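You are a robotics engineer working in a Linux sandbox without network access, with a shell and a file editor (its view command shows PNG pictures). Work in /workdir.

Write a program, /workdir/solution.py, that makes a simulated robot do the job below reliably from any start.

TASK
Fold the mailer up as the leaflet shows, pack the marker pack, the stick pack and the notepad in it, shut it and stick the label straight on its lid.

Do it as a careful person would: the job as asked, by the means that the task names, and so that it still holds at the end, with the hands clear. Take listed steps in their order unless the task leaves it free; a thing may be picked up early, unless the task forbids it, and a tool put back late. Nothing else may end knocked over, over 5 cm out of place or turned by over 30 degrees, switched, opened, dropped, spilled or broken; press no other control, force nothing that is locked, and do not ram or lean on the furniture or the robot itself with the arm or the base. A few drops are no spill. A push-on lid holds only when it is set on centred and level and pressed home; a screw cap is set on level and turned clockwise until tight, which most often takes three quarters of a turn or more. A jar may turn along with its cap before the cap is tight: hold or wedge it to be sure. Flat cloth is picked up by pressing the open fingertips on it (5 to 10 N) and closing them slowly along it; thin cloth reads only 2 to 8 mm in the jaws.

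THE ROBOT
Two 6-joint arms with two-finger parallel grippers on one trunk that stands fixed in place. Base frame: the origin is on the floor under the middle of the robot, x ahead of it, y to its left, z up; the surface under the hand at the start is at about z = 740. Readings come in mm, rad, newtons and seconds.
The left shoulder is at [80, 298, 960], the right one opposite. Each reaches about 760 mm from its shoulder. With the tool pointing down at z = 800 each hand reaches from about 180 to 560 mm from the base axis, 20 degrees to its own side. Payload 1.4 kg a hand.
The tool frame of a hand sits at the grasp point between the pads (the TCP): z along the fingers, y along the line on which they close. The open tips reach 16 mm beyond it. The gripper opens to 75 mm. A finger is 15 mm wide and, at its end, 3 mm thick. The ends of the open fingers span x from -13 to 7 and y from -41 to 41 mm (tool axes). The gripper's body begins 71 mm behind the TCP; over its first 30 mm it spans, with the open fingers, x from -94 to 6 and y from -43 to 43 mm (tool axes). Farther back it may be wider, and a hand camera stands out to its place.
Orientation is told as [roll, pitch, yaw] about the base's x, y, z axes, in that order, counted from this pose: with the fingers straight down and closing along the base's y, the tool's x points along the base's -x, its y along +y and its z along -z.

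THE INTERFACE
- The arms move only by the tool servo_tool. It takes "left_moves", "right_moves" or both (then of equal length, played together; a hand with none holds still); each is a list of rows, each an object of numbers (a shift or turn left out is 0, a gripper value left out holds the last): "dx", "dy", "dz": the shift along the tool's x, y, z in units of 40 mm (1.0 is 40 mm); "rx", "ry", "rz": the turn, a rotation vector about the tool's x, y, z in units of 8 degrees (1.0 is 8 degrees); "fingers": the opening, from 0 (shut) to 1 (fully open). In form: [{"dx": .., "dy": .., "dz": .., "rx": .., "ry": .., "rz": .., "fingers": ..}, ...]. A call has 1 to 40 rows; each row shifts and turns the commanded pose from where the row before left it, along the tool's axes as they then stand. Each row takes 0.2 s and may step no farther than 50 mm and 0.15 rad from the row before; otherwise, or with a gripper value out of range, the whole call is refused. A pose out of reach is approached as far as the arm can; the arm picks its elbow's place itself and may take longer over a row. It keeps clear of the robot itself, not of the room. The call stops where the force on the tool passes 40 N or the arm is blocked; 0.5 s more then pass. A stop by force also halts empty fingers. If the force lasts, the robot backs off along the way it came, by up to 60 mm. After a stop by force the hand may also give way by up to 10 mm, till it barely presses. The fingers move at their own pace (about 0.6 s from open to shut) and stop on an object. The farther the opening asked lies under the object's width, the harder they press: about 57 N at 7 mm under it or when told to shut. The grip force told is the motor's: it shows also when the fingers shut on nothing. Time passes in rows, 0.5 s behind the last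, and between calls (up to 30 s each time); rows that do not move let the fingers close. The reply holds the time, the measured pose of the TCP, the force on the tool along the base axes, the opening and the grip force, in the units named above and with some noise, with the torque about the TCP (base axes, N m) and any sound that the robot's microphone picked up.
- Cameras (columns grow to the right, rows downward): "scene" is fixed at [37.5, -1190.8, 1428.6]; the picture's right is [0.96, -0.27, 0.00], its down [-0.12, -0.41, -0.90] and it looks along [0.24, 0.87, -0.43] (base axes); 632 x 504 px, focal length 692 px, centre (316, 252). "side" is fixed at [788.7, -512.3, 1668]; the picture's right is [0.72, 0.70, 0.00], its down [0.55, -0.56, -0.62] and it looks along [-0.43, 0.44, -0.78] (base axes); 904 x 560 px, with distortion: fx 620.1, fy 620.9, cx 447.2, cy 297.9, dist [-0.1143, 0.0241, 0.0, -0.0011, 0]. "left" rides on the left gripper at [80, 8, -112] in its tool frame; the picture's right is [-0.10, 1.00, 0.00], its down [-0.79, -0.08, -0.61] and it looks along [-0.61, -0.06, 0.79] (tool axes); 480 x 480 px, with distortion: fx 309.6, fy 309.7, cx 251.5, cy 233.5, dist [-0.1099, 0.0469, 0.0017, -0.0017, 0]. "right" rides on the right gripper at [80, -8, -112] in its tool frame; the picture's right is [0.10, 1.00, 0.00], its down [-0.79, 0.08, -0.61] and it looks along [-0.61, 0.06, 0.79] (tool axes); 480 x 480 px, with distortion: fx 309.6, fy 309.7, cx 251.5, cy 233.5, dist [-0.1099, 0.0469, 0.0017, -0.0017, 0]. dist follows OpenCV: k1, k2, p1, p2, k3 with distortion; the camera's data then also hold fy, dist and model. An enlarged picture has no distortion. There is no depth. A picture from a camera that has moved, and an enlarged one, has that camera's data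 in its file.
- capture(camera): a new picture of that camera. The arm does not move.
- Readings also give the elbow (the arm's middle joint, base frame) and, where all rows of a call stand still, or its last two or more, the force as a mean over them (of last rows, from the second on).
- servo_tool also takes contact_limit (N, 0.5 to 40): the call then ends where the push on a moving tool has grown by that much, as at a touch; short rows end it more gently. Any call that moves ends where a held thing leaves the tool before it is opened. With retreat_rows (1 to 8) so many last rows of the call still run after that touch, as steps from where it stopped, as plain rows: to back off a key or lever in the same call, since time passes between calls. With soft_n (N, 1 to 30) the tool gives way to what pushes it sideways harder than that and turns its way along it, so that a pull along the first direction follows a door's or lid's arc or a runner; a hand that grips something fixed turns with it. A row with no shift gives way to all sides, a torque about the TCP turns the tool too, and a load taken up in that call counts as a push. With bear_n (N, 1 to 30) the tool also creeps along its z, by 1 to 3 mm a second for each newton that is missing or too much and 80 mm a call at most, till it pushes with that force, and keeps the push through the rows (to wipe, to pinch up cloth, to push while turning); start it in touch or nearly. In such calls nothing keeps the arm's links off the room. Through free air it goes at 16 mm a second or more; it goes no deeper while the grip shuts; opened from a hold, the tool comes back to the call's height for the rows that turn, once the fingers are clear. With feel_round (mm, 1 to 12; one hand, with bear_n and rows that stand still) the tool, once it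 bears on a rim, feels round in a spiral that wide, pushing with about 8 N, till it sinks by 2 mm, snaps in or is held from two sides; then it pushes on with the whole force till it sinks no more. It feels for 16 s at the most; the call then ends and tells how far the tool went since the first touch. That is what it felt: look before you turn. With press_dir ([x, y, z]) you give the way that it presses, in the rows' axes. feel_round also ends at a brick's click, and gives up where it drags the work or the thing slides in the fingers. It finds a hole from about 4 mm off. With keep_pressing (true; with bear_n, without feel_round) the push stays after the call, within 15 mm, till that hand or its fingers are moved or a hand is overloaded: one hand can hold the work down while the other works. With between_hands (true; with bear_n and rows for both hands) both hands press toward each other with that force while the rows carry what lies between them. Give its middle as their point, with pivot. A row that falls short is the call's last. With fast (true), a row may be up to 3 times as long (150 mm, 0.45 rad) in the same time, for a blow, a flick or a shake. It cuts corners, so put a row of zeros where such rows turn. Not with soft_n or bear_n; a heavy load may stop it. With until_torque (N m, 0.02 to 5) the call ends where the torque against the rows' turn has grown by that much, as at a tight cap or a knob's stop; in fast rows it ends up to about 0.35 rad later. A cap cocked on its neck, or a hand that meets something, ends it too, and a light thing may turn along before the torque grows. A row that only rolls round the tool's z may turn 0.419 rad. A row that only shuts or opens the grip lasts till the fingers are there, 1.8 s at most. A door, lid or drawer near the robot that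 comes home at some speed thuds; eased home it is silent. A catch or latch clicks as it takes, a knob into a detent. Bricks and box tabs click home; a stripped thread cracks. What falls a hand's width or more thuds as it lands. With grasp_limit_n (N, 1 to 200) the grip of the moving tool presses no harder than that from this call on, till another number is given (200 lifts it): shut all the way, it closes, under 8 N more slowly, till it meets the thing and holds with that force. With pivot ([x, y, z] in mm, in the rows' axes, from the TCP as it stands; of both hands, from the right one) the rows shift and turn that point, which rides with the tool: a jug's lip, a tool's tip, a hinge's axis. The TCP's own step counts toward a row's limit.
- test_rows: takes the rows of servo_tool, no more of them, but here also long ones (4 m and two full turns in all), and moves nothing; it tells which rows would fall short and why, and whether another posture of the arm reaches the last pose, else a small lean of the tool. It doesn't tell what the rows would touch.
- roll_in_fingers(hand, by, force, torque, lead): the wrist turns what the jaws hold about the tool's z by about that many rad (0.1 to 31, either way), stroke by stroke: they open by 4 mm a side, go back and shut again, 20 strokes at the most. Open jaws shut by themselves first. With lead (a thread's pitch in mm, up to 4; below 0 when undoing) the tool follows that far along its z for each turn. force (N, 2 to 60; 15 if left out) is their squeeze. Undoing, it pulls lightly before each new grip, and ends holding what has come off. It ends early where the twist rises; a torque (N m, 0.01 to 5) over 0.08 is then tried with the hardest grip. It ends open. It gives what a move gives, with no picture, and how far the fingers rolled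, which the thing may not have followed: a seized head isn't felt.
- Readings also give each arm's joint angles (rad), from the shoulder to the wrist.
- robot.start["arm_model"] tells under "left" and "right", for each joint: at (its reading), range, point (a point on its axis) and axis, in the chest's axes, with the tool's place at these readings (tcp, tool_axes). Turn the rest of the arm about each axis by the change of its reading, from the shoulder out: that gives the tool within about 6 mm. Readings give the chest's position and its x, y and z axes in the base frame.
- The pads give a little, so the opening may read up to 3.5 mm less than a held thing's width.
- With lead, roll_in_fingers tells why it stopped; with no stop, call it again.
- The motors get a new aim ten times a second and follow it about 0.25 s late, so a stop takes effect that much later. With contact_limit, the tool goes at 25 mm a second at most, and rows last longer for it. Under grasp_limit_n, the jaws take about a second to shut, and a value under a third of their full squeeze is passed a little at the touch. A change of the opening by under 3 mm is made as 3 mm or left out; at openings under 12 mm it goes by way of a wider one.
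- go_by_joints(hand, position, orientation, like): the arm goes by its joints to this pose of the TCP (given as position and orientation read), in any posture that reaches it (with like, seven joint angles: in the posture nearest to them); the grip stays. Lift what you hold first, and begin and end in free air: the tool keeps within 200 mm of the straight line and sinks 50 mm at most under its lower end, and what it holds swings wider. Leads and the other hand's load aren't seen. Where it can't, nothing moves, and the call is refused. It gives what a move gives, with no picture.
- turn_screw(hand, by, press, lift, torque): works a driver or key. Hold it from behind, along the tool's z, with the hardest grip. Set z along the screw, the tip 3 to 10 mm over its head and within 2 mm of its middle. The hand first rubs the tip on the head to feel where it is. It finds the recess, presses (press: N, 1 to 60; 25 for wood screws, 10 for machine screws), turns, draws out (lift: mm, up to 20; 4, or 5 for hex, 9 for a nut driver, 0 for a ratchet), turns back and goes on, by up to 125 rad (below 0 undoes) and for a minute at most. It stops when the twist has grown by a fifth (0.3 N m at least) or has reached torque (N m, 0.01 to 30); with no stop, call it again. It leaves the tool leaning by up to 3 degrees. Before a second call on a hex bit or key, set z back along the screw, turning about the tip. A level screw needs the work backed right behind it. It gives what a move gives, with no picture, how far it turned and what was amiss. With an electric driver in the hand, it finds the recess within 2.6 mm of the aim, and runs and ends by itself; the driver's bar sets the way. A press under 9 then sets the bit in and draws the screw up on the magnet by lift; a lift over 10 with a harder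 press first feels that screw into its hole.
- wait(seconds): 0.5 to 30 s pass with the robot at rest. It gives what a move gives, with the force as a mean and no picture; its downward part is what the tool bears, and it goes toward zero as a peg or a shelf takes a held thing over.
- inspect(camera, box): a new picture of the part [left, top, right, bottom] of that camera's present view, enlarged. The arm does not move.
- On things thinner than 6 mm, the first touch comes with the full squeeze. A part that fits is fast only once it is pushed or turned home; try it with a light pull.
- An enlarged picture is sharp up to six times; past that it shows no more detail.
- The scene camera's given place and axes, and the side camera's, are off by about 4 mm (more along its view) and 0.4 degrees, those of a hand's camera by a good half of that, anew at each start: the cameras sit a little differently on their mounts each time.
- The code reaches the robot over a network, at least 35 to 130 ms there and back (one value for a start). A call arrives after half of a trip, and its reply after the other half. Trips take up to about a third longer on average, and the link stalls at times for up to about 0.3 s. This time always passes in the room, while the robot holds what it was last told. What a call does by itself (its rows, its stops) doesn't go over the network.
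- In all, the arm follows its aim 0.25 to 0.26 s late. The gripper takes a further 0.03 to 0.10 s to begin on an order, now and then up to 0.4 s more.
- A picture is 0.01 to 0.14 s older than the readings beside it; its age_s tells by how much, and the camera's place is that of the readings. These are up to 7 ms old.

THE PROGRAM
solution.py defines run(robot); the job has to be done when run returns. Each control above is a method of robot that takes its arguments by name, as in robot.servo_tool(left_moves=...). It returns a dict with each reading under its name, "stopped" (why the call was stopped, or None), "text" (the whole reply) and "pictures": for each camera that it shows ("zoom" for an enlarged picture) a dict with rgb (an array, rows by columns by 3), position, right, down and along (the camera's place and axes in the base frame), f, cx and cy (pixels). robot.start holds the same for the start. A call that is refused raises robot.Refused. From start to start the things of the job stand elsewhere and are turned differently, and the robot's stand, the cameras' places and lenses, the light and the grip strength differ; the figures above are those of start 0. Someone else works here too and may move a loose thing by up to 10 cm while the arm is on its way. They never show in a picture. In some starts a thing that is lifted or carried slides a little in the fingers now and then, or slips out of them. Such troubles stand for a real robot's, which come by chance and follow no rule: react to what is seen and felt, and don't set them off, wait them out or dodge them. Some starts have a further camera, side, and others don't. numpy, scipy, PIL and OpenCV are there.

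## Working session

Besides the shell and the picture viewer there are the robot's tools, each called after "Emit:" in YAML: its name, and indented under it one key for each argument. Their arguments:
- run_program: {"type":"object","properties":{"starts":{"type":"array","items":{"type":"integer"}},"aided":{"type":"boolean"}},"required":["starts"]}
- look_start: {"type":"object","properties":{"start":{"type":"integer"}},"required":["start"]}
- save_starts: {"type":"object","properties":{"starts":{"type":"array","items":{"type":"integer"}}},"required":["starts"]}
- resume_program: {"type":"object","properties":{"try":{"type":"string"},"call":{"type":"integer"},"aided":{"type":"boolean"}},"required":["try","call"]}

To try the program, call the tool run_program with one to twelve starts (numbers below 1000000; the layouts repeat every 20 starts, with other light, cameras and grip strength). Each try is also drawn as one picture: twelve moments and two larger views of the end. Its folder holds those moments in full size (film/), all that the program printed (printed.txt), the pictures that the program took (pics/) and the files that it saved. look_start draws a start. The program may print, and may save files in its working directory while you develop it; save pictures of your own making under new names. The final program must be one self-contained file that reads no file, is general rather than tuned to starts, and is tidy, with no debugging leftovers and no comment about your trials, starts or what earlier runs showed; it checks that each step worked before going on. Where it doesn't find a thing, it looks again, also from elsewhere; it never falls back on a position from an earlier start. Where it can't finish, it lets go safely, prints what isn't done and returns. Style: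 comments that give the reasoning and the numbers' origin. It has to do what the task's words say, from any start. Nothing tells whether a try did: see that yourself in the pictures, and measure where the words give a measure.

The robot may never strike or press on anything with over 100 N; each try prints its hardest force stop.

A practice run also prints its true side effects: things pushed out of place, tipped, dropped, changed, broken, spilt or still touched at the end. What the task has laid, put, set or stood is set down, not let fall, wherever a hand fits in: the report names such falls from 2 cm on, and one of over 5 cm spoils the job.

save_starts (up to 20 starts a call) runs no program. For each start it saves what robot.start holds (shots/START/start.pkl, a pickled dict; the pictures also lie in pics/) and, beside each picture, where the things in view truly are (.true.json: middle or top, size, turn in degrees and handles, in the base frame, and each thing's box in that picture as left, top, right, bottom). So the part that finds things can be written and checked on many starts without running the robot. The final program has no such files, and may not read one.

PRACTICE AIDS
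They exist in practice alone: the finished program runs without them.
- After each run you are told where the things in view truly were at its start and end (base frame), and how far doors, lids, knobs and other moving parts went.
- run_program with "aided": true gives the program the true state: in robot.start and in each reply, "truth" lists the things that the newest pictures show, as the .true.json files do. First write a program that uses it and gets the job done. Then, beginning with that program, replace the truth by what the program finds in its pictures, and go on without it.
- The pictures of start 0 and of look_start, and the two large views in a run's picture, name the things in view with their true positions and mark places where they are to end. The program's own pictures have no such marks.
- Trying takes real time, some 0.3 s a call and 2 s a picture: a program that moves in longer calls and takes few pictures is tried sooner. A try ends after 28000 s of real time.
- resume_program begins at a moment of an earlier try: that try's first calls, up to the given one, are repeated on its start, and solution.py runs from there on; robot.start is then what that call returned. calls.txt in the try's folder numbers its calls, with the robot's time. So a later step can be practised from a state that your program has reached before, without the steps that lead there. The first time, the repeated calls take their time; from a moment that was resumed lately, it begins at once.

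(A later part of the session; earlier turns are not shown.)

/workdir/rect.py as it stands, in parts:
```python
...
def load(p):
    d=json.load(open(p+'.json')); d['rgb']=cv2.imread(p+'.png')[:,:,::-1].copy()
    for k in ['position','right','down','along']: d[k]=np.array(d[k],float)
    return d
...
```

View /workdir/v/a.png

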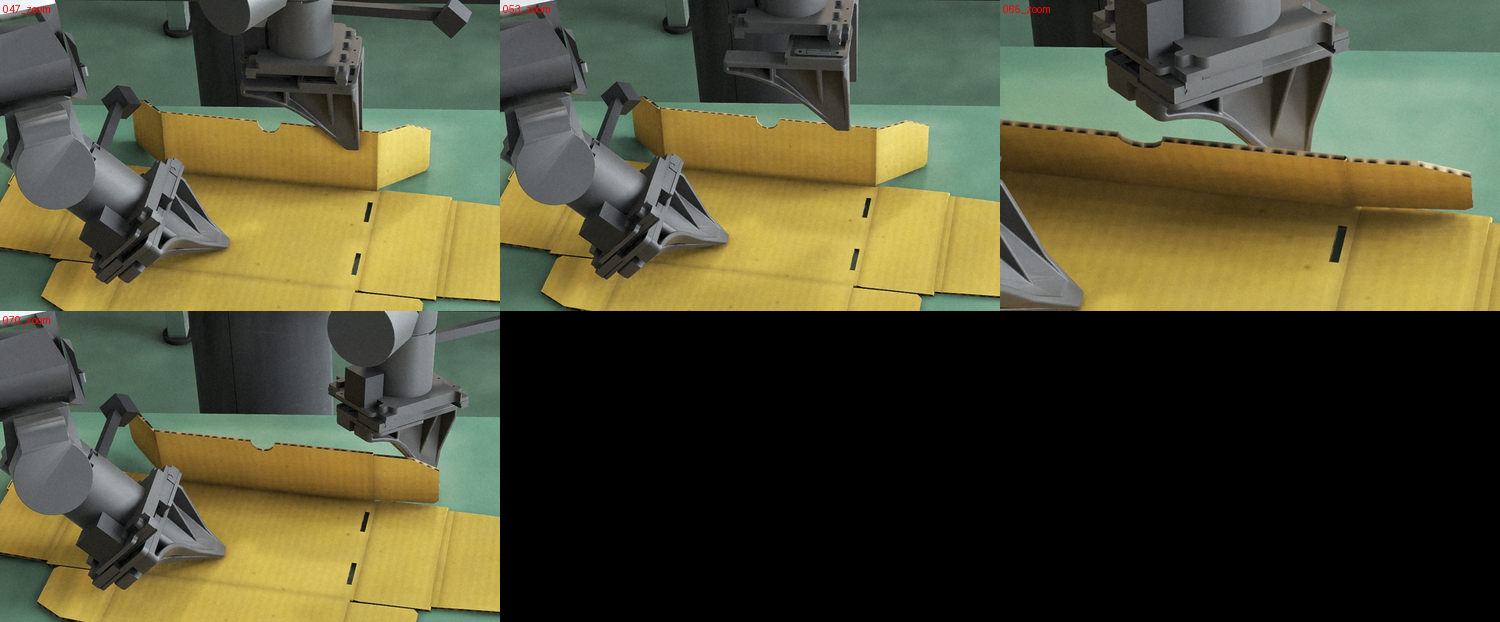

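```bash
cd /workdir && ls -la . src runs | head -120
```

```text
.:
total 3908
drwxr-xr-x  9 agent agent    4096 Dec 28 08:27 .
drwxr-xr-x 22 root  root     4096 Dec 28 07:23 ..
drwxr-xr-x  2 agent agent    4096 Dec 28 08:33 __pycache__
-rw-r--r--  1 agent agent    1000 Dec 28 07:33 c1.py
-rw-r--r--  1 agent agent    1142 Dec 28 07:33 c2.py
-rw-r--r--  1 agent agent 3872518 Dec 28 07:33 cal.pkl
-rw-r--r--  1 agent agent    3622 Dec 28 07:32 calib0.py
-rw-r--r--  1 agent agent     823 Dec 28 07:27 dump.py
-rw-r--r--  1 agent agent     827 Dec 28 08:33 exp.py
-rw-r--r--  1 agent agent     770 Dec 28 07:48 k1.py
-rwxr-xr-x  1 agent agent     166 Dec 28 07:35 last.sh
-rw-r--r--  1 agent agent    1550 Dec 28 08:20 lay.py
-rwxr-xr-x  1 agent agent     104 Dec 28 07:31 mk.sh
-rwxr-xr-x  1 agent agent      86 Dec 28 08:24 mkx.sh
-rw-r--r--  1 agent agent     276 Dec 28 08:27 off.py
drwxr-xr-x  2 agent agent    4096 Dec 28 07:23 pics
-rw-r--r--  1 agent agent     930 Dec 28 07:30 rect.py
drwxr-xr-x 23 agent agent    4096 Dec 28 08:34 runs
-rw-r--r--  1 agent agent     648 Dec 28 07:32 sheet.py
drwxr-xr-x 42 agent agent    4096 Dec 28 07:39 shots
-rw-r--r--  1 agent agent   24374 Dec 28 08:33 solution.py
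drwxr-xr-x  2 agent agent    4096 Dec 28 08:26 src
drwxr-xr-x  3 agent agent    4096 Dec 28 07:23 start0
-rw-r--r--  1 agent agent     548 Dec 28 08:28 t1.py
drwxr-xr-x  2 agent agent    4096 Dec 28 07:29 v

runs:
total 92
drwxr-xr-x 23 agent agent 4096 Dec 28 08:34 .
drwxr-xr-x  9 agent agent 4096 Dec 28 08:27 ..
drwxr-xr-x  4 agent agent 4096 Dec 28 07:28 002_start8
drwxr-xr-x  4 agent agent 4096 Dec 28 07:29 003_start3
drwxr-xr-x  4 agent agent 4096 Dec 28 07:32 004_start18
drwxr-xr-x  4 agent agent 4096 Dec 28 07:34 005_start18
drwxr-xr-x  4 agent agent 4096 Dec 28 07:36 006_start18
drwxr-xr-x  4 agent agent 4096 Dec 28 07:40 008_start19
drwxr-xr-x  4 agent agent 4096 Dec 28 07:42 009_start19
drwxr-xr-x  4 agent agent 4096 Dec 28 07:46 010_start19
drwxr-xr-x  4 agent agent 4096 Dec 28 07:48 011_start19
drwxr-xr-x  4 agent agent 4096 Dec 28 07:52 012_start19
drwxr-xr-x  4 agent agent 4096 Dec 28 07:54 013_start19
drwxr-xr-x  4 agent agent 4096 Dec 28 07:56 014_start19
drwxr-xr-x  4 agent agent 4096 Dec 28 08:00 015_start19
drwxr-xr-x  4 agent agent 4096 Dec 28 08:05 016_start19
drwxr-xr-x  4 agent agent 4096 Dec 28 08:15 017_start19
drwxr-xr-x  4 agent agent 4096 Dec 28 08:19 018_start19
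drwxr-xr-x  4 agent agent 4096 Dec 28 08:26 019_start19
drwxr-xr-x  4 agent agent 4096 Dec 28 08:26 020_start19
drwxr-xr-x  4 agent agent 4096 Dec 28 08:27 021_start19
drwxr-xr-x  4 agent agent 4096 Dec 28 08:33 022_start19
drwxr-xr-x  4 agent agent 4096 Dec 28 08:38 023_start19

src:
total 52
drwxr-xr-x 2 agent agent 4096 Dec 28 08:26 .
drwxr-xr-x 9 agent agent 4096 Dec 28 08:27 ..
-rw-r--r-- 1 agent agent 9144 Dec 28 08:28 a_geo.py
-rw-r--r-- 1 agent agent 8209 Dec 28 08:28 b_motion.py
-rw-r--r-- 1 agent agent 6194 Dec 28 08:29 dev.py
-rw-r--r-- 1 agent agent 3706 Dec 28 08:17 x_arm.py
-rw-r--r-- 1 agent agent 1019 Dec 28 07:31 x_base.py
-rw-r--r-- 1 agent agent 1277 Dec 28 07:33 x_kin.py
```

```bash
cd /workdir && cat src/a_geo.py src/b_motion.py
```

```text
import functools
import itertools

import cv2
import numpy as np
from scipy import ndimage
from scipy.optimize import least_squares
from scipy.spatial.distance import cdist
from scipy.spatial.transform import Rotation

X, Y, Z = np.eye(3)
TABLE = 740.0                          # height of the table top
DOWN = np.diag([-1.0, 1.0, -1.0])      # tool axes at roll = pitch = yaw = 0
OTHER = {'left': 'right', 'right': 'left'}


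def vec(*values):
    return np.array(values, float)


def unit(v):
    return v / np.linalg.norm(v)


def cos(degrees):
    return np.cos(np.radians(degrees))


def sin(degrees):
    return np.sin(np.radians(degrees))


def turn(axis, degrees=None):
    """Rotation matrix about an axis, or of a rotation vector in rad."""
    axis = np.asarray(axis, float)
    return cv2.Rodrigues(axis if degrees is None else unit(axis) * np.radians(degrees))[0]


def turn_vector(rotation):
    return Rotation.from_matrix(rotation).as_rotvec()


def wrap(degrees):
    return (degrees + 180) % 360 - 180


# ---------------------------------------------------------------- the mailer

CARD = 3.0      # thickness; the creases turn about the middle of the card


def _both_halves(half):
    return half + [(-x, y) for x, y in half[::-1]]


def _panels():
    """The flat blank as measured in pictures from above: name -> (parent, point on the crease,
    crease axis, outline). The origin is the middle of the base, y points to the lid, and a
    positive angle lifts a panel off the table. A trailing + or - tells the side in x."""
    panels = {
        'base': (None, None, None, _both_halves([(103.4, -64.5), (103.4, 64)])),
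        'front': ('base', (0, -64.5), -X, _both_halves([(100.5, -64.5), (100.5, -128.8)])),
        'back': ('base', (0, 64), X, _both_halves([(100.5, 64), (100.5, 129)])),
        'lid': ('back', (0, 129), X, _both_halves([(92.5, 129), (92.5, 253.8)])),
        'flap': ('lid', (0, 253.8), X, _both_halves(
            [(87.7, 253.8), (87.7, 293), (85, 303), (78, 310.5), (68, 313.2)]))}
    ear = [(100.5, 67.2), (157, 67.2), (160.5, 71), (160.5, 111.5), (135, 124.5), (100.5, 126.8)]
    sides = {
        'front ear': ('front', ear[0][0], [(x, -y) for x, y in ear]),
        'back ear': ('back', ear[0][0], ear),
        'outer': ('base', 103.4, [(103.4, -65.6), (169, -65.6), (169, 65.6), (103.4, 65.6)]),
        'top': ('outer', 169, [(169, -62), (175.6, -62), (175.6, 62), (169, 62)]),
        'inner': ('top', 175.6, [(175.6, -62), (239.3, -59.5), (239.3, 59.5), (175.6, 62)]),
        'wing': ('lid', 92.5, [(92.5, 131), (102.6, 134.8), (116, 143.2), (129.3, 158.2),
                               (139.3, 171.5), (148.3, 185.5), (148.3, 228), (92.5, 247.5)])}
    for sign, mark in ((1, '+'), (-1, '-')):
        for name, (parent, crease, outline) in sides.items():
            panels[name + mark] = (parent + mark if parent in sides else parent, (sign * crease, 0),
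                                   -sign * Y, [(sign * x, y) for x, y in outline])
    return panels


PANELS = _panels()


def named(part, side):
    return part + ('+' if side > 0 else '-')


class Mailer:
    """Where the mailer stands and how far each crease is folded, in degrees."""

    def __init__(self, x, y, yaw, folds=None):
        self.x, self.y, self.yaw = x, y, yaw
        self.folds = dict.fromkeys(PANELS, 0.0) | (folds or {})

    def but(self, folds):
        return Mailer(self.x, self.y, self.yaw, self.folds | folds)

    @property
    def axes(self):
        return turn(Z, self.yaw)

    def at(self, x, y, z=0.0):
        """A point of the mailer's frame (z from the table up) in the base frame."""
        return vec(self.x, self.y, TABLE) + self.axes @ vec(x, y, z)

    def local(self, points):
        return (points - self.at(0, 0)) @ self.axes

    def frames(self):
        """For each panel (R, t): R @ (x, y, 0) + t is where its flat point (x, y) now is."""
        frames = {'base': (self.axes, self.at(0, 0, CARD / 2))}
        for name, (parent, point, axis, _) in PANELS.items():
            if parent:
                (rot, shift), own, point = frames[parent], turn(axis, self.folds[name]), vec(*point, 0)
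                frames[name] = rot @ own, shift + rot @ (point - own @ point)
        return frames


# ------------------------------------------------------------------ the arms

MOVING = [0, 1, 3, 4, 5, 6]      # of the seven joints that are read, the third is fixed
# How hard each joint holds its aim (N m/rad), from how far it gives under a known push.
STIFFNESS = vec(300, 330, 300, 15, 13, 7)


def _beads(a, b, radius_a, radius_b):
    """Spheres (x, y, z, radius) that fill a tapered rod."""
    count = int(np.linalg.norm(np.subtract(b, a)) / max(6, 0.7 * min(radius_a, radius_b))) + 2
    return np.linspace([*a, radius_a], [*b, radius_b], count)


@functools.cache
def gripper_spheres(side, gap):
    """The gripper in its tool frame: two triangular blades, the body and the camera."""
    parts = [_beads((-82, y, -86), (-6, y, -86), 15, 15) for y in (-30, 0, 30)]
    for s in (-1, 1):
        y = s * gap / 2
        parts += [_beads((tip, y + 2 * s, 13), (root, y + 13 * s, -68), 3, 13)
                  for tip, root in ((3, -5), (-3, -42), (-4, -80))]
    camera = (92, 8 if side == 'left' else -8, -123)
    return np.vstack(parts + [_beads((-14, 0, -135), camera, 8, 8), [[*camera, 20]]])


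class Chain:
    """Kinematics of one arm, from the model that the robot gives at the start."""

    def __init__(self, start, side):
        model, chest = start['arm_model'][side], vec(*start['chest position'])
        self.side = side
        self.zero = vec(*model['at'])[MOVING]
        self.limits = np.array(model['range'])[MOVING]
        self.points = np.array(model['point'])[MOVING] + chest
        self.axes = np.array([unit(vec(*model['axis'][i])) for i in MOVING])
        self.tcp = vec(*model['tcp']) + chest
        self.tool = Rotation.from_matrix(np.array(model['tool_axes']).T).as_matrix()

    def links(self, q):
        rot, shift, points, axes = np.eye(3), np.zeros(3), [], []
        for point, axis, angle in zip(self.points, self.axes, q - self.zero):
            points.append(rot @ point + shift)
            axes.append(rot @ axis)
            own = turn(axis * angle)
            rot, shift = rot @ own, shift + rot @ (point - own @ point)
        return rot @ self.tcp + shift, rot @ self.tool, np.array(points), np.array(axes)

    def pose(self, q):
        return self.links(q)[:2]

    def solve(self, position, rotation, q):
        """Joint angles near q for a pose, and the miss in mm (a radian counts as 200 mm)."""
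        for _ in range(60):
            p, rot, points, axes = self.links(q)
            error = np.r_[position - p, 200 * cv2.Rodrigues(rotation @ rot.T)[0].ravel()]
            if np.abs(error).max() < 0.02:
                break
            jac = np.r_[np.cross(axes, p - points).T, 200 * axes.T]
            step = np.linalg.solve(jac.T @ jac + 25 * np.eye(6), jac.T @ error)
            q = np.clip(q + step * min(1, 0.4 / np.abs(step).max()), *self.limits.T)
        return q, np.linalg.norm(error)

    def give(self, q, point, force):
        """How far the joints give when the tool pushes with this force at this point."""
        _, _, points, axes = self.links(q)
        return np.cross(axes, point - points) @ force / 1000 / STIFFNESS

    def spheres(self, q, gap):
        """The whole arm as spheres: gripper, roll motor, wrist motor and bracket, both links."""
        p, rot, points, axes = self.links(q)
        hand = gripper_spheres(self.side, 5 * int(np.ceil(max(gap, 0) / 5))).copy()
        hand[:, :3] = hand[:, :3] @ rot.T + p
        wrist = p + rot @ vec(-44, 0, -166)
        outward = unit(points[4] - wrist)
        # The forearm is cranked: it starts 60 mm beside the elbow and is 245 mm long.
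        crank = points[3] + turn(axes[2], 13.8) @ unit(points[2] - points[3]) * 245
        return np.vstack([hand, _beads(p + rot @ vec(-44, 0, -120), wrist, 32, 32),
                          _beads(wrist, wrist + 55 * outward, 35, 37), _beads(wrist + 35 * outward, points[3], 36, 45),
                          _beads(points[3], crank, 38, 38), _beads(points[2], points[1], 38, 38)])


def sphere_gap(a, b):
    return (cdist(a[:, :3], b[:, :3]) - a[:, None, 3] - b[None, :, 3]).min()


def outline_distance(points, outline):
    """Distance of 2-D points from a convex outline; 0 inside it."""
    a = np.array(outline, float)
    edge = np.roll(a, -1, 0) - a
    rel = points[:, None] - a
    along = np.clip((rel * edge).sum(2) / (edge * edge).sum(1), 0, 1)
    side = edge[:, 0] * rel[..., 1] - edge[:, 1] * rel[..., 0]
    outside = (side > 0).any(1) & (side < 0).any(1)
    return np.linalg.norm(rel - along[..., None] * edge, axis=2).min(1) * outside


def panel_gaps(spheres, mailer):
    gaps = {}
    for name, (rot, shift) in mailer.frames().items():
        local = (spheres[:, :3] - shift) @ rot
        gaps[name] = (np.hypot(outline_distance(local[:, :2], PANELS[name][3]), local[:, 2])
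                      - spheres[:, 3] - CARD / 2).min()
    return gaps


class Aim:
    """A place for one hand: the tool has the axes `rot`, its fingers are `gap` mm apart, and the
    end of one finger (`finger` = -1 or 1 along the tool's y; 0 is midway between the two) is at
    `at` and pushes on what it touches with the force `push`."""

    def __init__(self, at, rot, gap=0.0, finger=0, push=(0, 0, 0)):
        self.at, self.rot, self.gap, self.finger = np.array(at, float), rot, gap, finger
        self.push = np.array(push, float)

    def but(self, by=(0, 0, 0), **changes):
        new = Aim(**(vars(self) | changes))
        new.at = new.at + by
        return new

    @property
    def tcp(self):
        return self.at - self.rot @ vec(0, self.finger * max(self.gap, 0) / 2, 16)

    def seen_from(self, finger):
        return self.but(self.rot[:, 1] * (finger - self.finger) * max(self.gap, 0) / 2, finger=finger)

    def toward(self, goal, share):
        own = self.seen_from(goal.finger)
        mix = lambda a, b: a + share * (b - a)
        rot = own.rot @ turn(share * turn_vector(own.rot.T @ goal.rot))
        return Aim(mix(own.at, goal.at), rot, mix(own.gap, goal.gap), goal.finger, mix(own.push, goal.push))


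class Arm:
    """One arm: what it was last told, what it reads, and how its readings are off."""

    def __init__(self, start, side):
        self.side, self.chain = side, Chain(start, side)
        self.offset = np.zeros(6)        # true joint angles minus those read
        self.shift = np.zeros(3)         # what the offsets leave over at the present work
        self.read(start)
        self.told = self.reading
        self.aim = self.here()

    def read(self, reply):
        get = lambda name: reply[f'{self.side}_{name}']
        self.reading = vec(*get('position')), Rotation.from_euler('xyz', get('orientation')).as_matrix() @ DOWN
        self.q = vec(*get('joint angles'))[MOVING]
        self.force, self.gap = vec(*get('force')), get('opening')

    def true_pose(self):
        q, _ = self.chain.solve(*self.reading, self.q)
        position, rot = self.chain.pose(q + self.offset)
        return position + self.shift, rot

    def here(self, finger=0):
        position, rot = self.true_pose()
        return Aim(position + 16 * rot[:, 2], rot, self.gap).seen_from(finger)

    def joints_for(self, aim, q=None):
        if q is None:       # a half-bent arm that points at the aim
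            base = self.chain.points[0]
            q = np.radians([0, 35, 100, 45, 90, 0])
            q[0] = np.arctan2(aim.at[1] - base[1], aim.at[0] - base[0]) * self.chain.axes[0, 2]
        return self.chain.solve(aim.tcp - self.shift, aim.rot, q)

    def room(self, aims):
        """Spheres of all that the arm fills at these aims, as it stands and as it is told to
        stand (the robot keeps the told poses apart); None if an aim is out of reach."""
        spheres, q = [], None
        for aim in aims:
            q, miss = self.joints_for(aim, q)
            asked = q + self.chain.give(q, aim.at, aim.push)
            if miss > 1 or (np.abs(asked - self.chain.limits.mean(1)) > np.ptp(self.chain.limits, axis=1) / 2 - 0.05).any():
                return None
            spheres += [self.chain.spheres(pose, aim.gap) for pose in ([q, asked] if aim.push.any() else [q])]
        return spheres

    def spheres(self):
        return self.chain.spheres(self.q + self.offset, self.gap)

    def command(self, aim, q):
        """The pose to ask for. The soft joints give under a push, so it lies beyond the aim."""
        q, _ = self.joints_for(aim, q)
        asked = q - self.offset + self.chain.give(q, aim.at, aim.push)
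        return q, self.chain.pose(np.clip(asked, *self.chain.limits.T))


def _rows_needed(a, b, step, degrees):
    return max(1, int(np.ceil(max(np.linalg.norm(b[0] - a[0]) / step,
                                  np.degrees(np.linalg.norm(turn_vector(a[1].T @ b[1]))) / degrees) - 1e-6)))


class Rig:
    """The robot, moved by aims in the true base frame."""

    def __init__(self, robot):
        self.robot = robot
        self.arms = {side: Arm(robot.start, side) for side in OTHER}
        self.reply = robot.start

    def take(self, reply):
        self.reply = reply
        for arm in self.arms.values():
            arm.read(reply)
        return reply

    def move(self, paths, step=40, degrees=7.5, **options):
        """Leads each hand through its list of aims; lists for both hands are played together.
        step and degrees are the most that an aim advances in a row of 0.2 s."""
        paths = {side: [path] if isinstance(path, Aim) else list(path) for side, path in paths.items()}
        arms = {side: self.arms[side] for side in paths}
        rows = {side: [] for side in paths}
        q = {side: arm.q for side, arm in arms.items()}
        for index in range(max(map(len, paths.values()))):
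            goals = {side: path[min(index, len(path) - 1)] for side, path in paths.items()}
            count = max(_rows_needed((arms[side].aim.tcp, arms[side].aim.rot), (goal.tcp, goal.rot), step, degrees)
                        for side, goal in goals.items())
            for share in np.arange(1, count + 1) / count:
                ends = {}
                for side, arm in arms.items():
                    aim = arm.aim.toward(goals[side], share)
                    q[side], pose = arm.command(aim, q[side])
                    ends[side] = pose, aim.gap
                # A change of push moves the command as well: keep that within a row's limits.
                parts = max(_rows_needed(arms[side].told, pose, max(min(45, 1.3 * step), 10), 8.2)
                            for side, (pose, _) in ends.items())
                for side, (pose, gap) in ends.items():
                    rows[side] += self._rows(arms[side].told, pose, parts, gap)
                    arms[side].told = pose
            for side, arm in arms.items():
                arm.aim = goals[side]
        for first in range(0, len(next(iter(rows.values()))), 40):
            self.take(self.robot.servo_tool(**{f'{side}_moves': own[first:first + 40]
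                                               for side, own in rows.items()}, **options))
            if self.reply['stopped']:
                self.resume(arms)
                return False
        return True

    @staticmethod
    def _rows(start, end, count, gap):
        spin = turn_vector(start[1].T @ end[1]) / count
        rows = []
        for i in range(count):
            shift = (start[1] @ turn(spin * i)).T @ (end[0] - start[0]) / count
            values = [*shift / 40, *np.degrees(spin) / 8, np.clip(gap / 75, 0, 1)]
            rows.append(dict(zip(('dx', 'dy', 'dz', 'rx', 'ry', 'rz', 'fingers'), map(float, values))))
        return rows

    def resume(self, arms):
        """After a stop the command lies where the tool got to."""
        for arm in arms.values():
            arm.told, arm.aim = arm.reading, arm.here().but(gap=arm.aim.gap)

    def go(self, side, *aims, **options):
        return self.move({side: aims}, **options)

    def swing(self, side, aim):
        """Aims that lead to this one by turning the joints evenly, so all of them are in reach."""
        arm = self.arms[side]
        q0, q1 = arm.joints_for(arm.aim, arm.q)[0], arm.joints_for(aim)[0]
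        aims = []
        for share in np.linspace(0, 1, int(np.abs(q1 - q0).max() / 0.35) + 2)[1:-1]:
            position, rot = arm.chain.pose(q0 + share * (q1 - q0))
            even = arm.aim.toward(aim, share)
            aims.append(Aim(even.tcp + 16 * rot[:, 2], rot, even.gap))
        return aims + [aim]

    def wait(self, seconds):
        self.take(self.robot.wait(seconds=seconds))

    def touch(self, side, aim, depth=14, force=6):
        """Lowers the fingers in 2 mm steps from the aim till they bear on something. Returns the
        aim at that height, or None. The force reading holds up to 5 N of joint friction."""
        arm = self.arms[side]
        for down in range(0, depth + 1, 2):
            self.go(side, aim.but(-down * Z), step=15)
            if arm.force[2] > force:
                return aim.but(at=vec(*aim.at[:2], arm.here(aim.finger).at[2] + 0.08 * arm.force[2]))
        return None
```

```bash
cd /workdir && cat src/dev.py; cat mkx.sh last.sh off.py; cat exp.py
```

```text
import pickle, os, sys, time
np.set_printoptions(precision=1, suppress=True, linewidth=200)
LOG = open('log.txt', 'w')
def log(*a): print(*a, file=LOG); LOG.flush()
def I(v): return '(' + ','.join(str(int(round(x))) for x in v) + ')'
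TRUE = {'front wall': 'front', 'back wall': 'back', 'lid': 'lid', 'tuck flap': 'flap'}
for w, m in (('left', '-'), ('right', '+')):
    TRUE.update({f'{w} front ear': 'front ear' + m, f'{w} back ear': 'back ear' + m, f'{w} outer wall': 'outer' + m,
                 f'{w} wall top': 'top' + m, f'{w} inner wall': 'inner' + m, f'{w} lid wing': 'wing' + m})
class Spy:
    """wraps the robot: counts calls, follows the truth, logs"""
    def __init__(s, robot, n=0, box=None):
        s.robot = robot; s.n = n; s.start = robot.start; s.box = box or Mailer(0, 0, 0); s.Refused = robot.Refused; s.last = None; s.tilt = 0; s.things = {}
        s.note(robot.start)
    def note(s, r):
        for t in r.get('truth') or []:
            n = t['name']; s.things[n] = t
            if n == 'mailer': s.box.x, s.box.y, s.box.yaw, s.tilt = *t['centre'][:2], t['yaw'], t['tilt']
            elif 'now' in t: s.box.folds[TRUE.get(n[7:], n[7:])] = t['now']
    def state(s):
        b = s.box
        return f"[{b.x:.0f},{b.y:.0f},{b.yaw:.0f}{' t%d' % s.tilt if s.tilt else ''}] " + ' '.join(f"{k.replace(' ear', 'E')}={v:.0f}" for k, v in b.folds.items() if abs(v) > 1)
    def __getattr__(s, name):
        def call(**kw):
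            r = getattr(s.robot, name)(**kw); s.n += 1; s.note(r); return r
        return call
class DevRig(Rig):
    verbose = True; prev = {}
    def changes(s):
        b = s.robot.box; now = {'at': (round(b.x), round(b.y), round(b.yaw), s.robot.tilt), **{k: round(v) for k, v in b.folds.items()}}
        out = ' '.join(f"{k.replace(' ear', 'E')}={v}".replace(', ', ',') for k, v in now.items() if s.prev.get(k, 0) != v); s.prev = now
        return out
    def move(s, paths, tag='', **kw):
        miss = 0
        for side, path in paths.items():
            for a in ([path] if isinstance(path, Aim) else path): miss = max(miss, s.arms[side].joints_for(a)[1])
        fingers = {side: ([path] if isinstance(path, Aim) else path)[-1].finger for side, path in paths.items()}
        goal = {side: ([path] if isinstance(path, Aim) else path)[-1] for side, path in paths.items()}
        ok = super().move(paths, **kw); b = s.robot.box; r = s.reply
        if s.verbose or not ok or miss > 1 or 'leant' in r['text']:
            sp = {k: a.chain.spheres(a.q + a.offset, a.gap) for k, a in s.arms.items()}; g = sphere_gap(sp['left'], sp['right'])
            txt = ' '.join(f"{side[0]}{I(b.local(s.arms[side].here(fingers[side]).at))} e{I((s.arms[side].here(fingers[side]).at - goal[side].at) @ b.axes)} F{I(s.arms[side].force @ b.axes)} o{s.arms[side].gap:.0f}" for side in paths)
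            snd = ' | '.join(l[:90] for l in r['text'].split('\n') if not l.startswith(('left_', 'right_', 'chest', 'clock', 'left joints', 'right joints')))
            log(f"#{s.robot.n} {tag}", txt, f'HANDS{g:.0f}' if g < 12 else '', f'IK{miss:.0f}' if miss > 1 else '', snd, '>', s.changes())
        return ok
    def touch(s, side, aim, **kw):
        v, s.verbose = s.verbose, False; out = super().touch(side, aim, **kw); s.verbose = v
        if v: log(f'#{s.robot.n} touch', side, None if out is None else round(out.at[2] - TABLE, 1))
        return out
    def snap(s, cam, P, half):
        c = s.cams[cam]; Q = (np.array(P) - c['position']) @ np.array([c['right'], c['down'], c['along']]).T
        u = c['f'] * Q[:2] / Q[2] + [c['cx'], c['cy']]; w = half * c['f'] / Q[2]; H, W = c['shape']
        s.robot.inspect(camera=cam, box=[int(v) for v in (max(0, u[0] - w), max(0, u[1] - w * H / W), min(W, u[0] + w), min(H, u[1] + w * H / W))])
        log(f'#{s.robot.n} snap >', s.changes())
    def save(s, name, **extra):
        pickle.dump(dict(n=s.robot.n, box=vars(s.robot.box), cams=s.cams, extra=extra, arms={k: {**vars(a), 'chain': vars(a.chain), 'aim': vars(a.aim)} for k, a in s.arms.items()}), open(f'state_{name}.pkl', 'wb'))
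        log(f'=== saved {name} at call {s.robot.n}:', s.robot.state())
def make(cls, d):
    o = cls.__new__(cls); vars(o).update(d); return o
def dev_rig(robot, state=None):
    if state is None:
        rig = DevRig(Spy(robot)); rig.cams = {k: {**{a: b for a, b in c.items() if a != 'rgb'}, 'shape': c['rgb'].shape[:2]} for k, c in robot.start['pictures'].items()}
        return rig
    d = pickle.load(open('/workdir/runs/' + state + '.pkl', 'rb')); rig = DevRig.__new__(DevRig)
    rig.robot = Spy(robot, d['n'], make(Mailer, d['box'])); rig.cams = d['cams']; rig.reply = robot.start; rig.extra = d['extra']
    rig.arms = {k: make(Arm, {**a, 'chain': make(Chain, a['chain']), 'aim': make(Aim, a['aim'])}) for k, a in d['arms'].items()}
    return rig
def tool(box, camera, lean=(0, 0)):
    """tool axes: camera side toward this direction (deg, mailer frame), tips leaning toward +x / +y by these degrees"""
    return box.axes @ turn(X, lean[1]) @ turn(Y, -lean[0]) @ turn(Z, camera - 180) @ DOWN
def best_hold(rig, side, box, spots, work, states=(), push=-26 * Z, show=3):
    arm = rig.arms[side]; room = rig.arms[OTHER[side]].room(work); assert room is not None, 'work out of reach'
    room = np.vstack(room); out = []
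    for spot in spots:
        for lean, way in [(0, 0)] + [(l, w) for l in (20, 35, 48) for w in range(0, 360, 45)]:
            for camera in range(0, 360, 45):
                rot = box.axes @ turn(vec(sin(way), -cos(way), 0), lean) @ turn(Z, camera - 180) @ DOWN
                aim = Aim(box.at(*spot, 3), rot, push=push); own = arm.room([aim])
                if own is None: continue
                high = own[0][own[0][:, 2] - own[0][:, 3] > -1e9][np.linalg.norm(own[0][:, :3] - aim.at, axis=1) > 50]
                gap = min(min(sphere_gap(o, room) for o in own), 2 * ((high[:, 2] - high[:, 3]).min() - TABLE), *[2 * min(panel_gaps(high, s).values()) for s in states])
                out.append((min(gap, 45) - lean / 10, gap, spot, lean, way, camera, aim))
    out.sort(key=lambda o: -o[0])
    for o in out[:show]: log('hold', round(o[1]), *o[2:6])
    return out[0][-1]
#!/bin/bash
cd /workdir; ./mk.sh src/a_geo.py src/b_motion.py src/dev.py ${1:-exp.py}
#!/bin/bash
cd /workdir; d=$(ls -d runs/* | tail -1); cut -c1-220 $d/log.txt | tail -${3:-70}; python3 sheet.py ${1:-3} ${2:-500} $(ls $d/pics/*zoom.png) 2>/dev/null
import pickle,sys,os
os.makedirs('/tmp/o',exist_ok=True)
for f in ('a_geo','b_motion'): exec(open(f'/workdir/src/{f}.py').read())
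exec(open('/workdir/src/dev.py').read().replace("open('log.txt', 'w')","sys.stdout"))
START=pickle.load(open('/workdir/shots/19/start.pkl','rb'))
def run(robot):
    rig=dev_rig(robot,'022_start19/state_b'); T=rig.robot.box; L,R='left','right'
    m=T.but({}); ax=m.axes; l=rig.arms[L]
    rig.go(L,l.aim.but(gap=75)); rig.go(L,l.aim.but(50*Z)); rig.wait(5); rig.go(L,l.aim.but(5*Z))
    rig.snap('side',m.at(0,-30,60),220)
    # left front ear from -44 to +160 with the shut fingers
    Rl=tool(m,225,(0,15))
    def ear(a,r=45): return Aim(m.at(-100.5-r*cos(a),-64.5+r*sin(a),28),Rl)
    rig.go(L,*rig.swing(L,ear(-70).but(70*Z))); rig.go(L,ear(-70))
    for top in (60,100,130,160,185):
        rig.go(L,*[ear(a) for a in range(-10 if top>60 else -60,top+1,15)],ear(top),step=20,tag=f'to {top}')
        if top==160: rig.snap('side',m.at(-60,-30,60),120)
        rig.go(L,*[ear(a) for a in range(top,-21,-15)],step=25,tag='back')
    rig.snap('side',m.at(0,-30,60),220)
```

View /workdir/start0/pics/000_side.png

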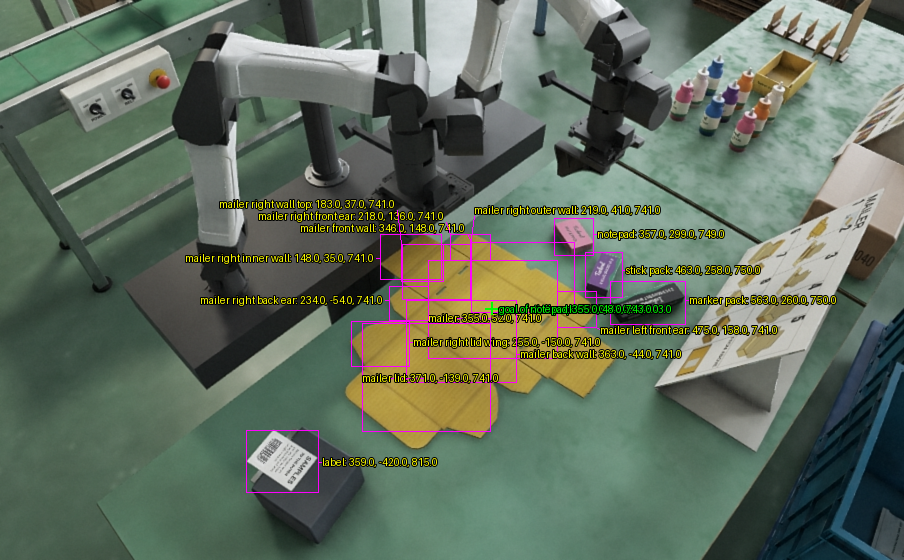

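```bash
cd /workdir && ls v shots/19 runs/023_start19 runs/023_start19/pics && cat shots/19/*.true.json 2>/dev/null | head -c 100; ls pics | head; python3 - <<'E'
import json,glob
f=glob.glob('/workdir/shots/19/**/*side*.true.json',recursive=True)+glob.glob('/workdir/pics/*19*side*.true.json')
print(f)
for t in json.load(open(f[0])): print(t)
E
```

```text
runs/023_start19:
calls.txt
film
film.png
log.txt
pics
printed.txt
solution.py

runs/023_start19/pics:
047_zoom.json
047_zoom.png
053_zoom.json
053_zoom.png
065_zoom.json
065_zoom.png
070_zoom.json
070_zoom.png

shots/19:
pics
start.pkl

v:
a.png
scenes0.png
scenes1.png
sides0.png
sides1.png
['/workdir/shots/19/pics/000_side.true.json']
time_s
things
```

```bash
cd /workdir && python3 - <<'E'
import json,glob
d=json.load(open('/workdir/shots/19/pics/000_side.true.json'))
for t in d['things']: print(t)
E
ls runs/002_start8/pics runs/003_start3/pics | head -40; cat runs/023_start19/printed.txt | tail -30
```

```text
{'name': 'mailer', 'centre': [441.0, 41.0, 741.0], 'size': [206.0, 128.0, 3.0], 'yaw': -94.0, 'tilt': 0, 'foot_top_z': [740.0, 743.0], 'box': [328, 298, 452, 354]}
{'name': 'marker pack', 'centre': [404.0, 420.0, 750.0], 'size': [140.0, 40.0, 20.0], 'yaw': 45.0, 'tilt': 0, 'foot_top_z': [740.0, 760.0], 'box': [560, 285, 635, 338]}
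{'name': 'mailer inside', 'top': [445.0, 41.0, 743.0], 'size': [162.0, 101.0], 'yaw': -94.0}
{'name': 'stick pack', 'centre': [544.0, 448.0, 750.0], 'size': [90.0, 42.0, 21.0], 'yaw': 0.0, 'tilt': 0, 'foot_top_z': [740.0, 761.0], 'box': [608, 341, 644, 388]}
{'name': 'notepad', 'centre': [583.0, 337.0, 749.0], 'size': [76.0, 50.0, 18.0], 'yaw': 23.0, 'tilt': 0, 'foot_top_z': [740.0, 758.0], 'box': [539, 358, 590, 405]}
{'name': 'label', 'centre': [503.0, -336.0, 815.0], 'size': [60.0, 85.0, 0.0], 'yaw': -74.0, 'tilt': 0, 'foot_top_z': [814.0, 816.0], 'box': [150, 296, 189, 334]}
{'name': 'mailer right front ear', 'centre': [337.0, -81.0, 741.0], 'handles': [[339.0, -104.0, 741.0]], 'moves': 'turns', 'axis': [-1.0, 0.07, 0.0], 'pivot': [337.0, -52.0, 741.0], 'now': -0.0, 'shut_open': [90.0, 0.0], 'box': [317, 277, 353, 298]}
{'name': 'mailer front wall', 'centre': [345.0, 48.0, 741.0], 'moves': 'turns', 'axis': [0.07, 1.0, 0.0], 'pivot': [377.0, 45.0, 741.0], 'now': 0.0, 'shut_open': [90.0, 0.0], 'box': [346, 277, 454, 304]}
{'name': 'mailer right outer wall', 'centre': [432.0, -95.0, 741.0], 'moves': 'turns', 'axis': [-1.0, 0.07, 0.0], 'pivot': [434.0, -62.0, 741.0], 'now': 0.0, 'shut_open': [90.0, 0.0], 'box': [293, 295, 345, 346]}
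{'name': 'mailer right wall top', 'centre': [429.0, -131.0, 741.0], 'moves': 'turns', 'axis': [-1.0, 0.07, 0.0], 'pivot': [429.0, -127.0, 741.0], 'now': 0.0, 'shut_open': [90.0, 0.0], 'box': [290, 297, 311, 342]}
{'name': 'mailer right inner wall', 'centre': [427.0, -166.0, 741.0], 'handles': [[425.0, -190.0, 741.0]], 'moves': 'turns', 'axis': [-1.0, 0.07, 0.0], 'pivot': [429.0, -134.0, 741.0], 'now': 0.0, 'shut_open': [90.0, 0.0], 'box': [257, 296, 308, 341]}
{'name': 'mailer left front ear', 'centre': [355.0, 176.0, 741.0], 'handles': [[361.0, 199.0, 741.0]], 'moves': 'turns', 'axis': [1.0, -0.07, 0.0], 'pivot': [351.0, 147.0, 741.0], 'now': -0.0, 'shut_open': [90.0, 0.0], 'box': [450, 284, 483, 305]}
{'name': 'mailer right back ear', 'centre': [527.0, -94.0, 741.0], 'handles': [[522.0, -117.0, 741.0]], 'moves': 'turns', 'axis': [-1.0, 0.07, 0.0], 'pivot': [531.0, -66.0, 741.0], 'now': 0.0, 'shut_open': [90.0, 0.0], 'box': [291, 344, 330, 371]}
{'name': 'mailer back wall', 'centre': [538.0, 34.0, 741.0], 'moves': 'turns', 'axis': [-0.07, -1.0, 0.0], 'pivot': [505.0, 36.0, 741.0], 'now': -0.0, 'shut_open': [90.0, 0.0], 'box': [321, 345, 443, 382]}
{'name': 'mailer left outer wall', 'centre': [451.0, 177.0, 741.0], 'moves': 'turns', 'axis': [1.0, -0.07, 0.0], 'pivot': [449.0, 144.0, 741.0], 'now': 0.0, 'shut_open': [90.0, 0.0], 'box': [444, 304, 486, 357]}
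{'name': 'mailer left wall top', 'centre': [453.0, 212.0, 741.0], 'moves': 'turns', 'axis': [1.0, -0.07, 0.0], 'pivot': [453.0, 209.0, 741.0], 'now': 0.0, 'shut_open': [90.0, 0.0], 'box': [483, 307, 489, 355]}
runs/002_start8/pics:
000_left.json
000_left.png
000_right.json
000_right.png
000_scene.json
000_scene.png
000_side.json
000_side.png
001_zoom.json
001_zoom.png
002_zoom.json
002_zoom.png
003_zoom.json
003_zoom.png
004_zoom.json
004_zoom.png
005_zoom.json
005_zoom.png
006_zoom.json
006_zoom.png

runs/003_start3/pics:
000_left.json
000_left.png
000_right.json
000_right.png
000_scene.json
000_scene.png
000_side.json
000_side.png
001_zoom.json
001_zoom.png
002_zoom.json
002_zoom.png
003_zoom.json
003_zoom.png
004_zoom.json
004_zoom.png
005_zoom.json
```

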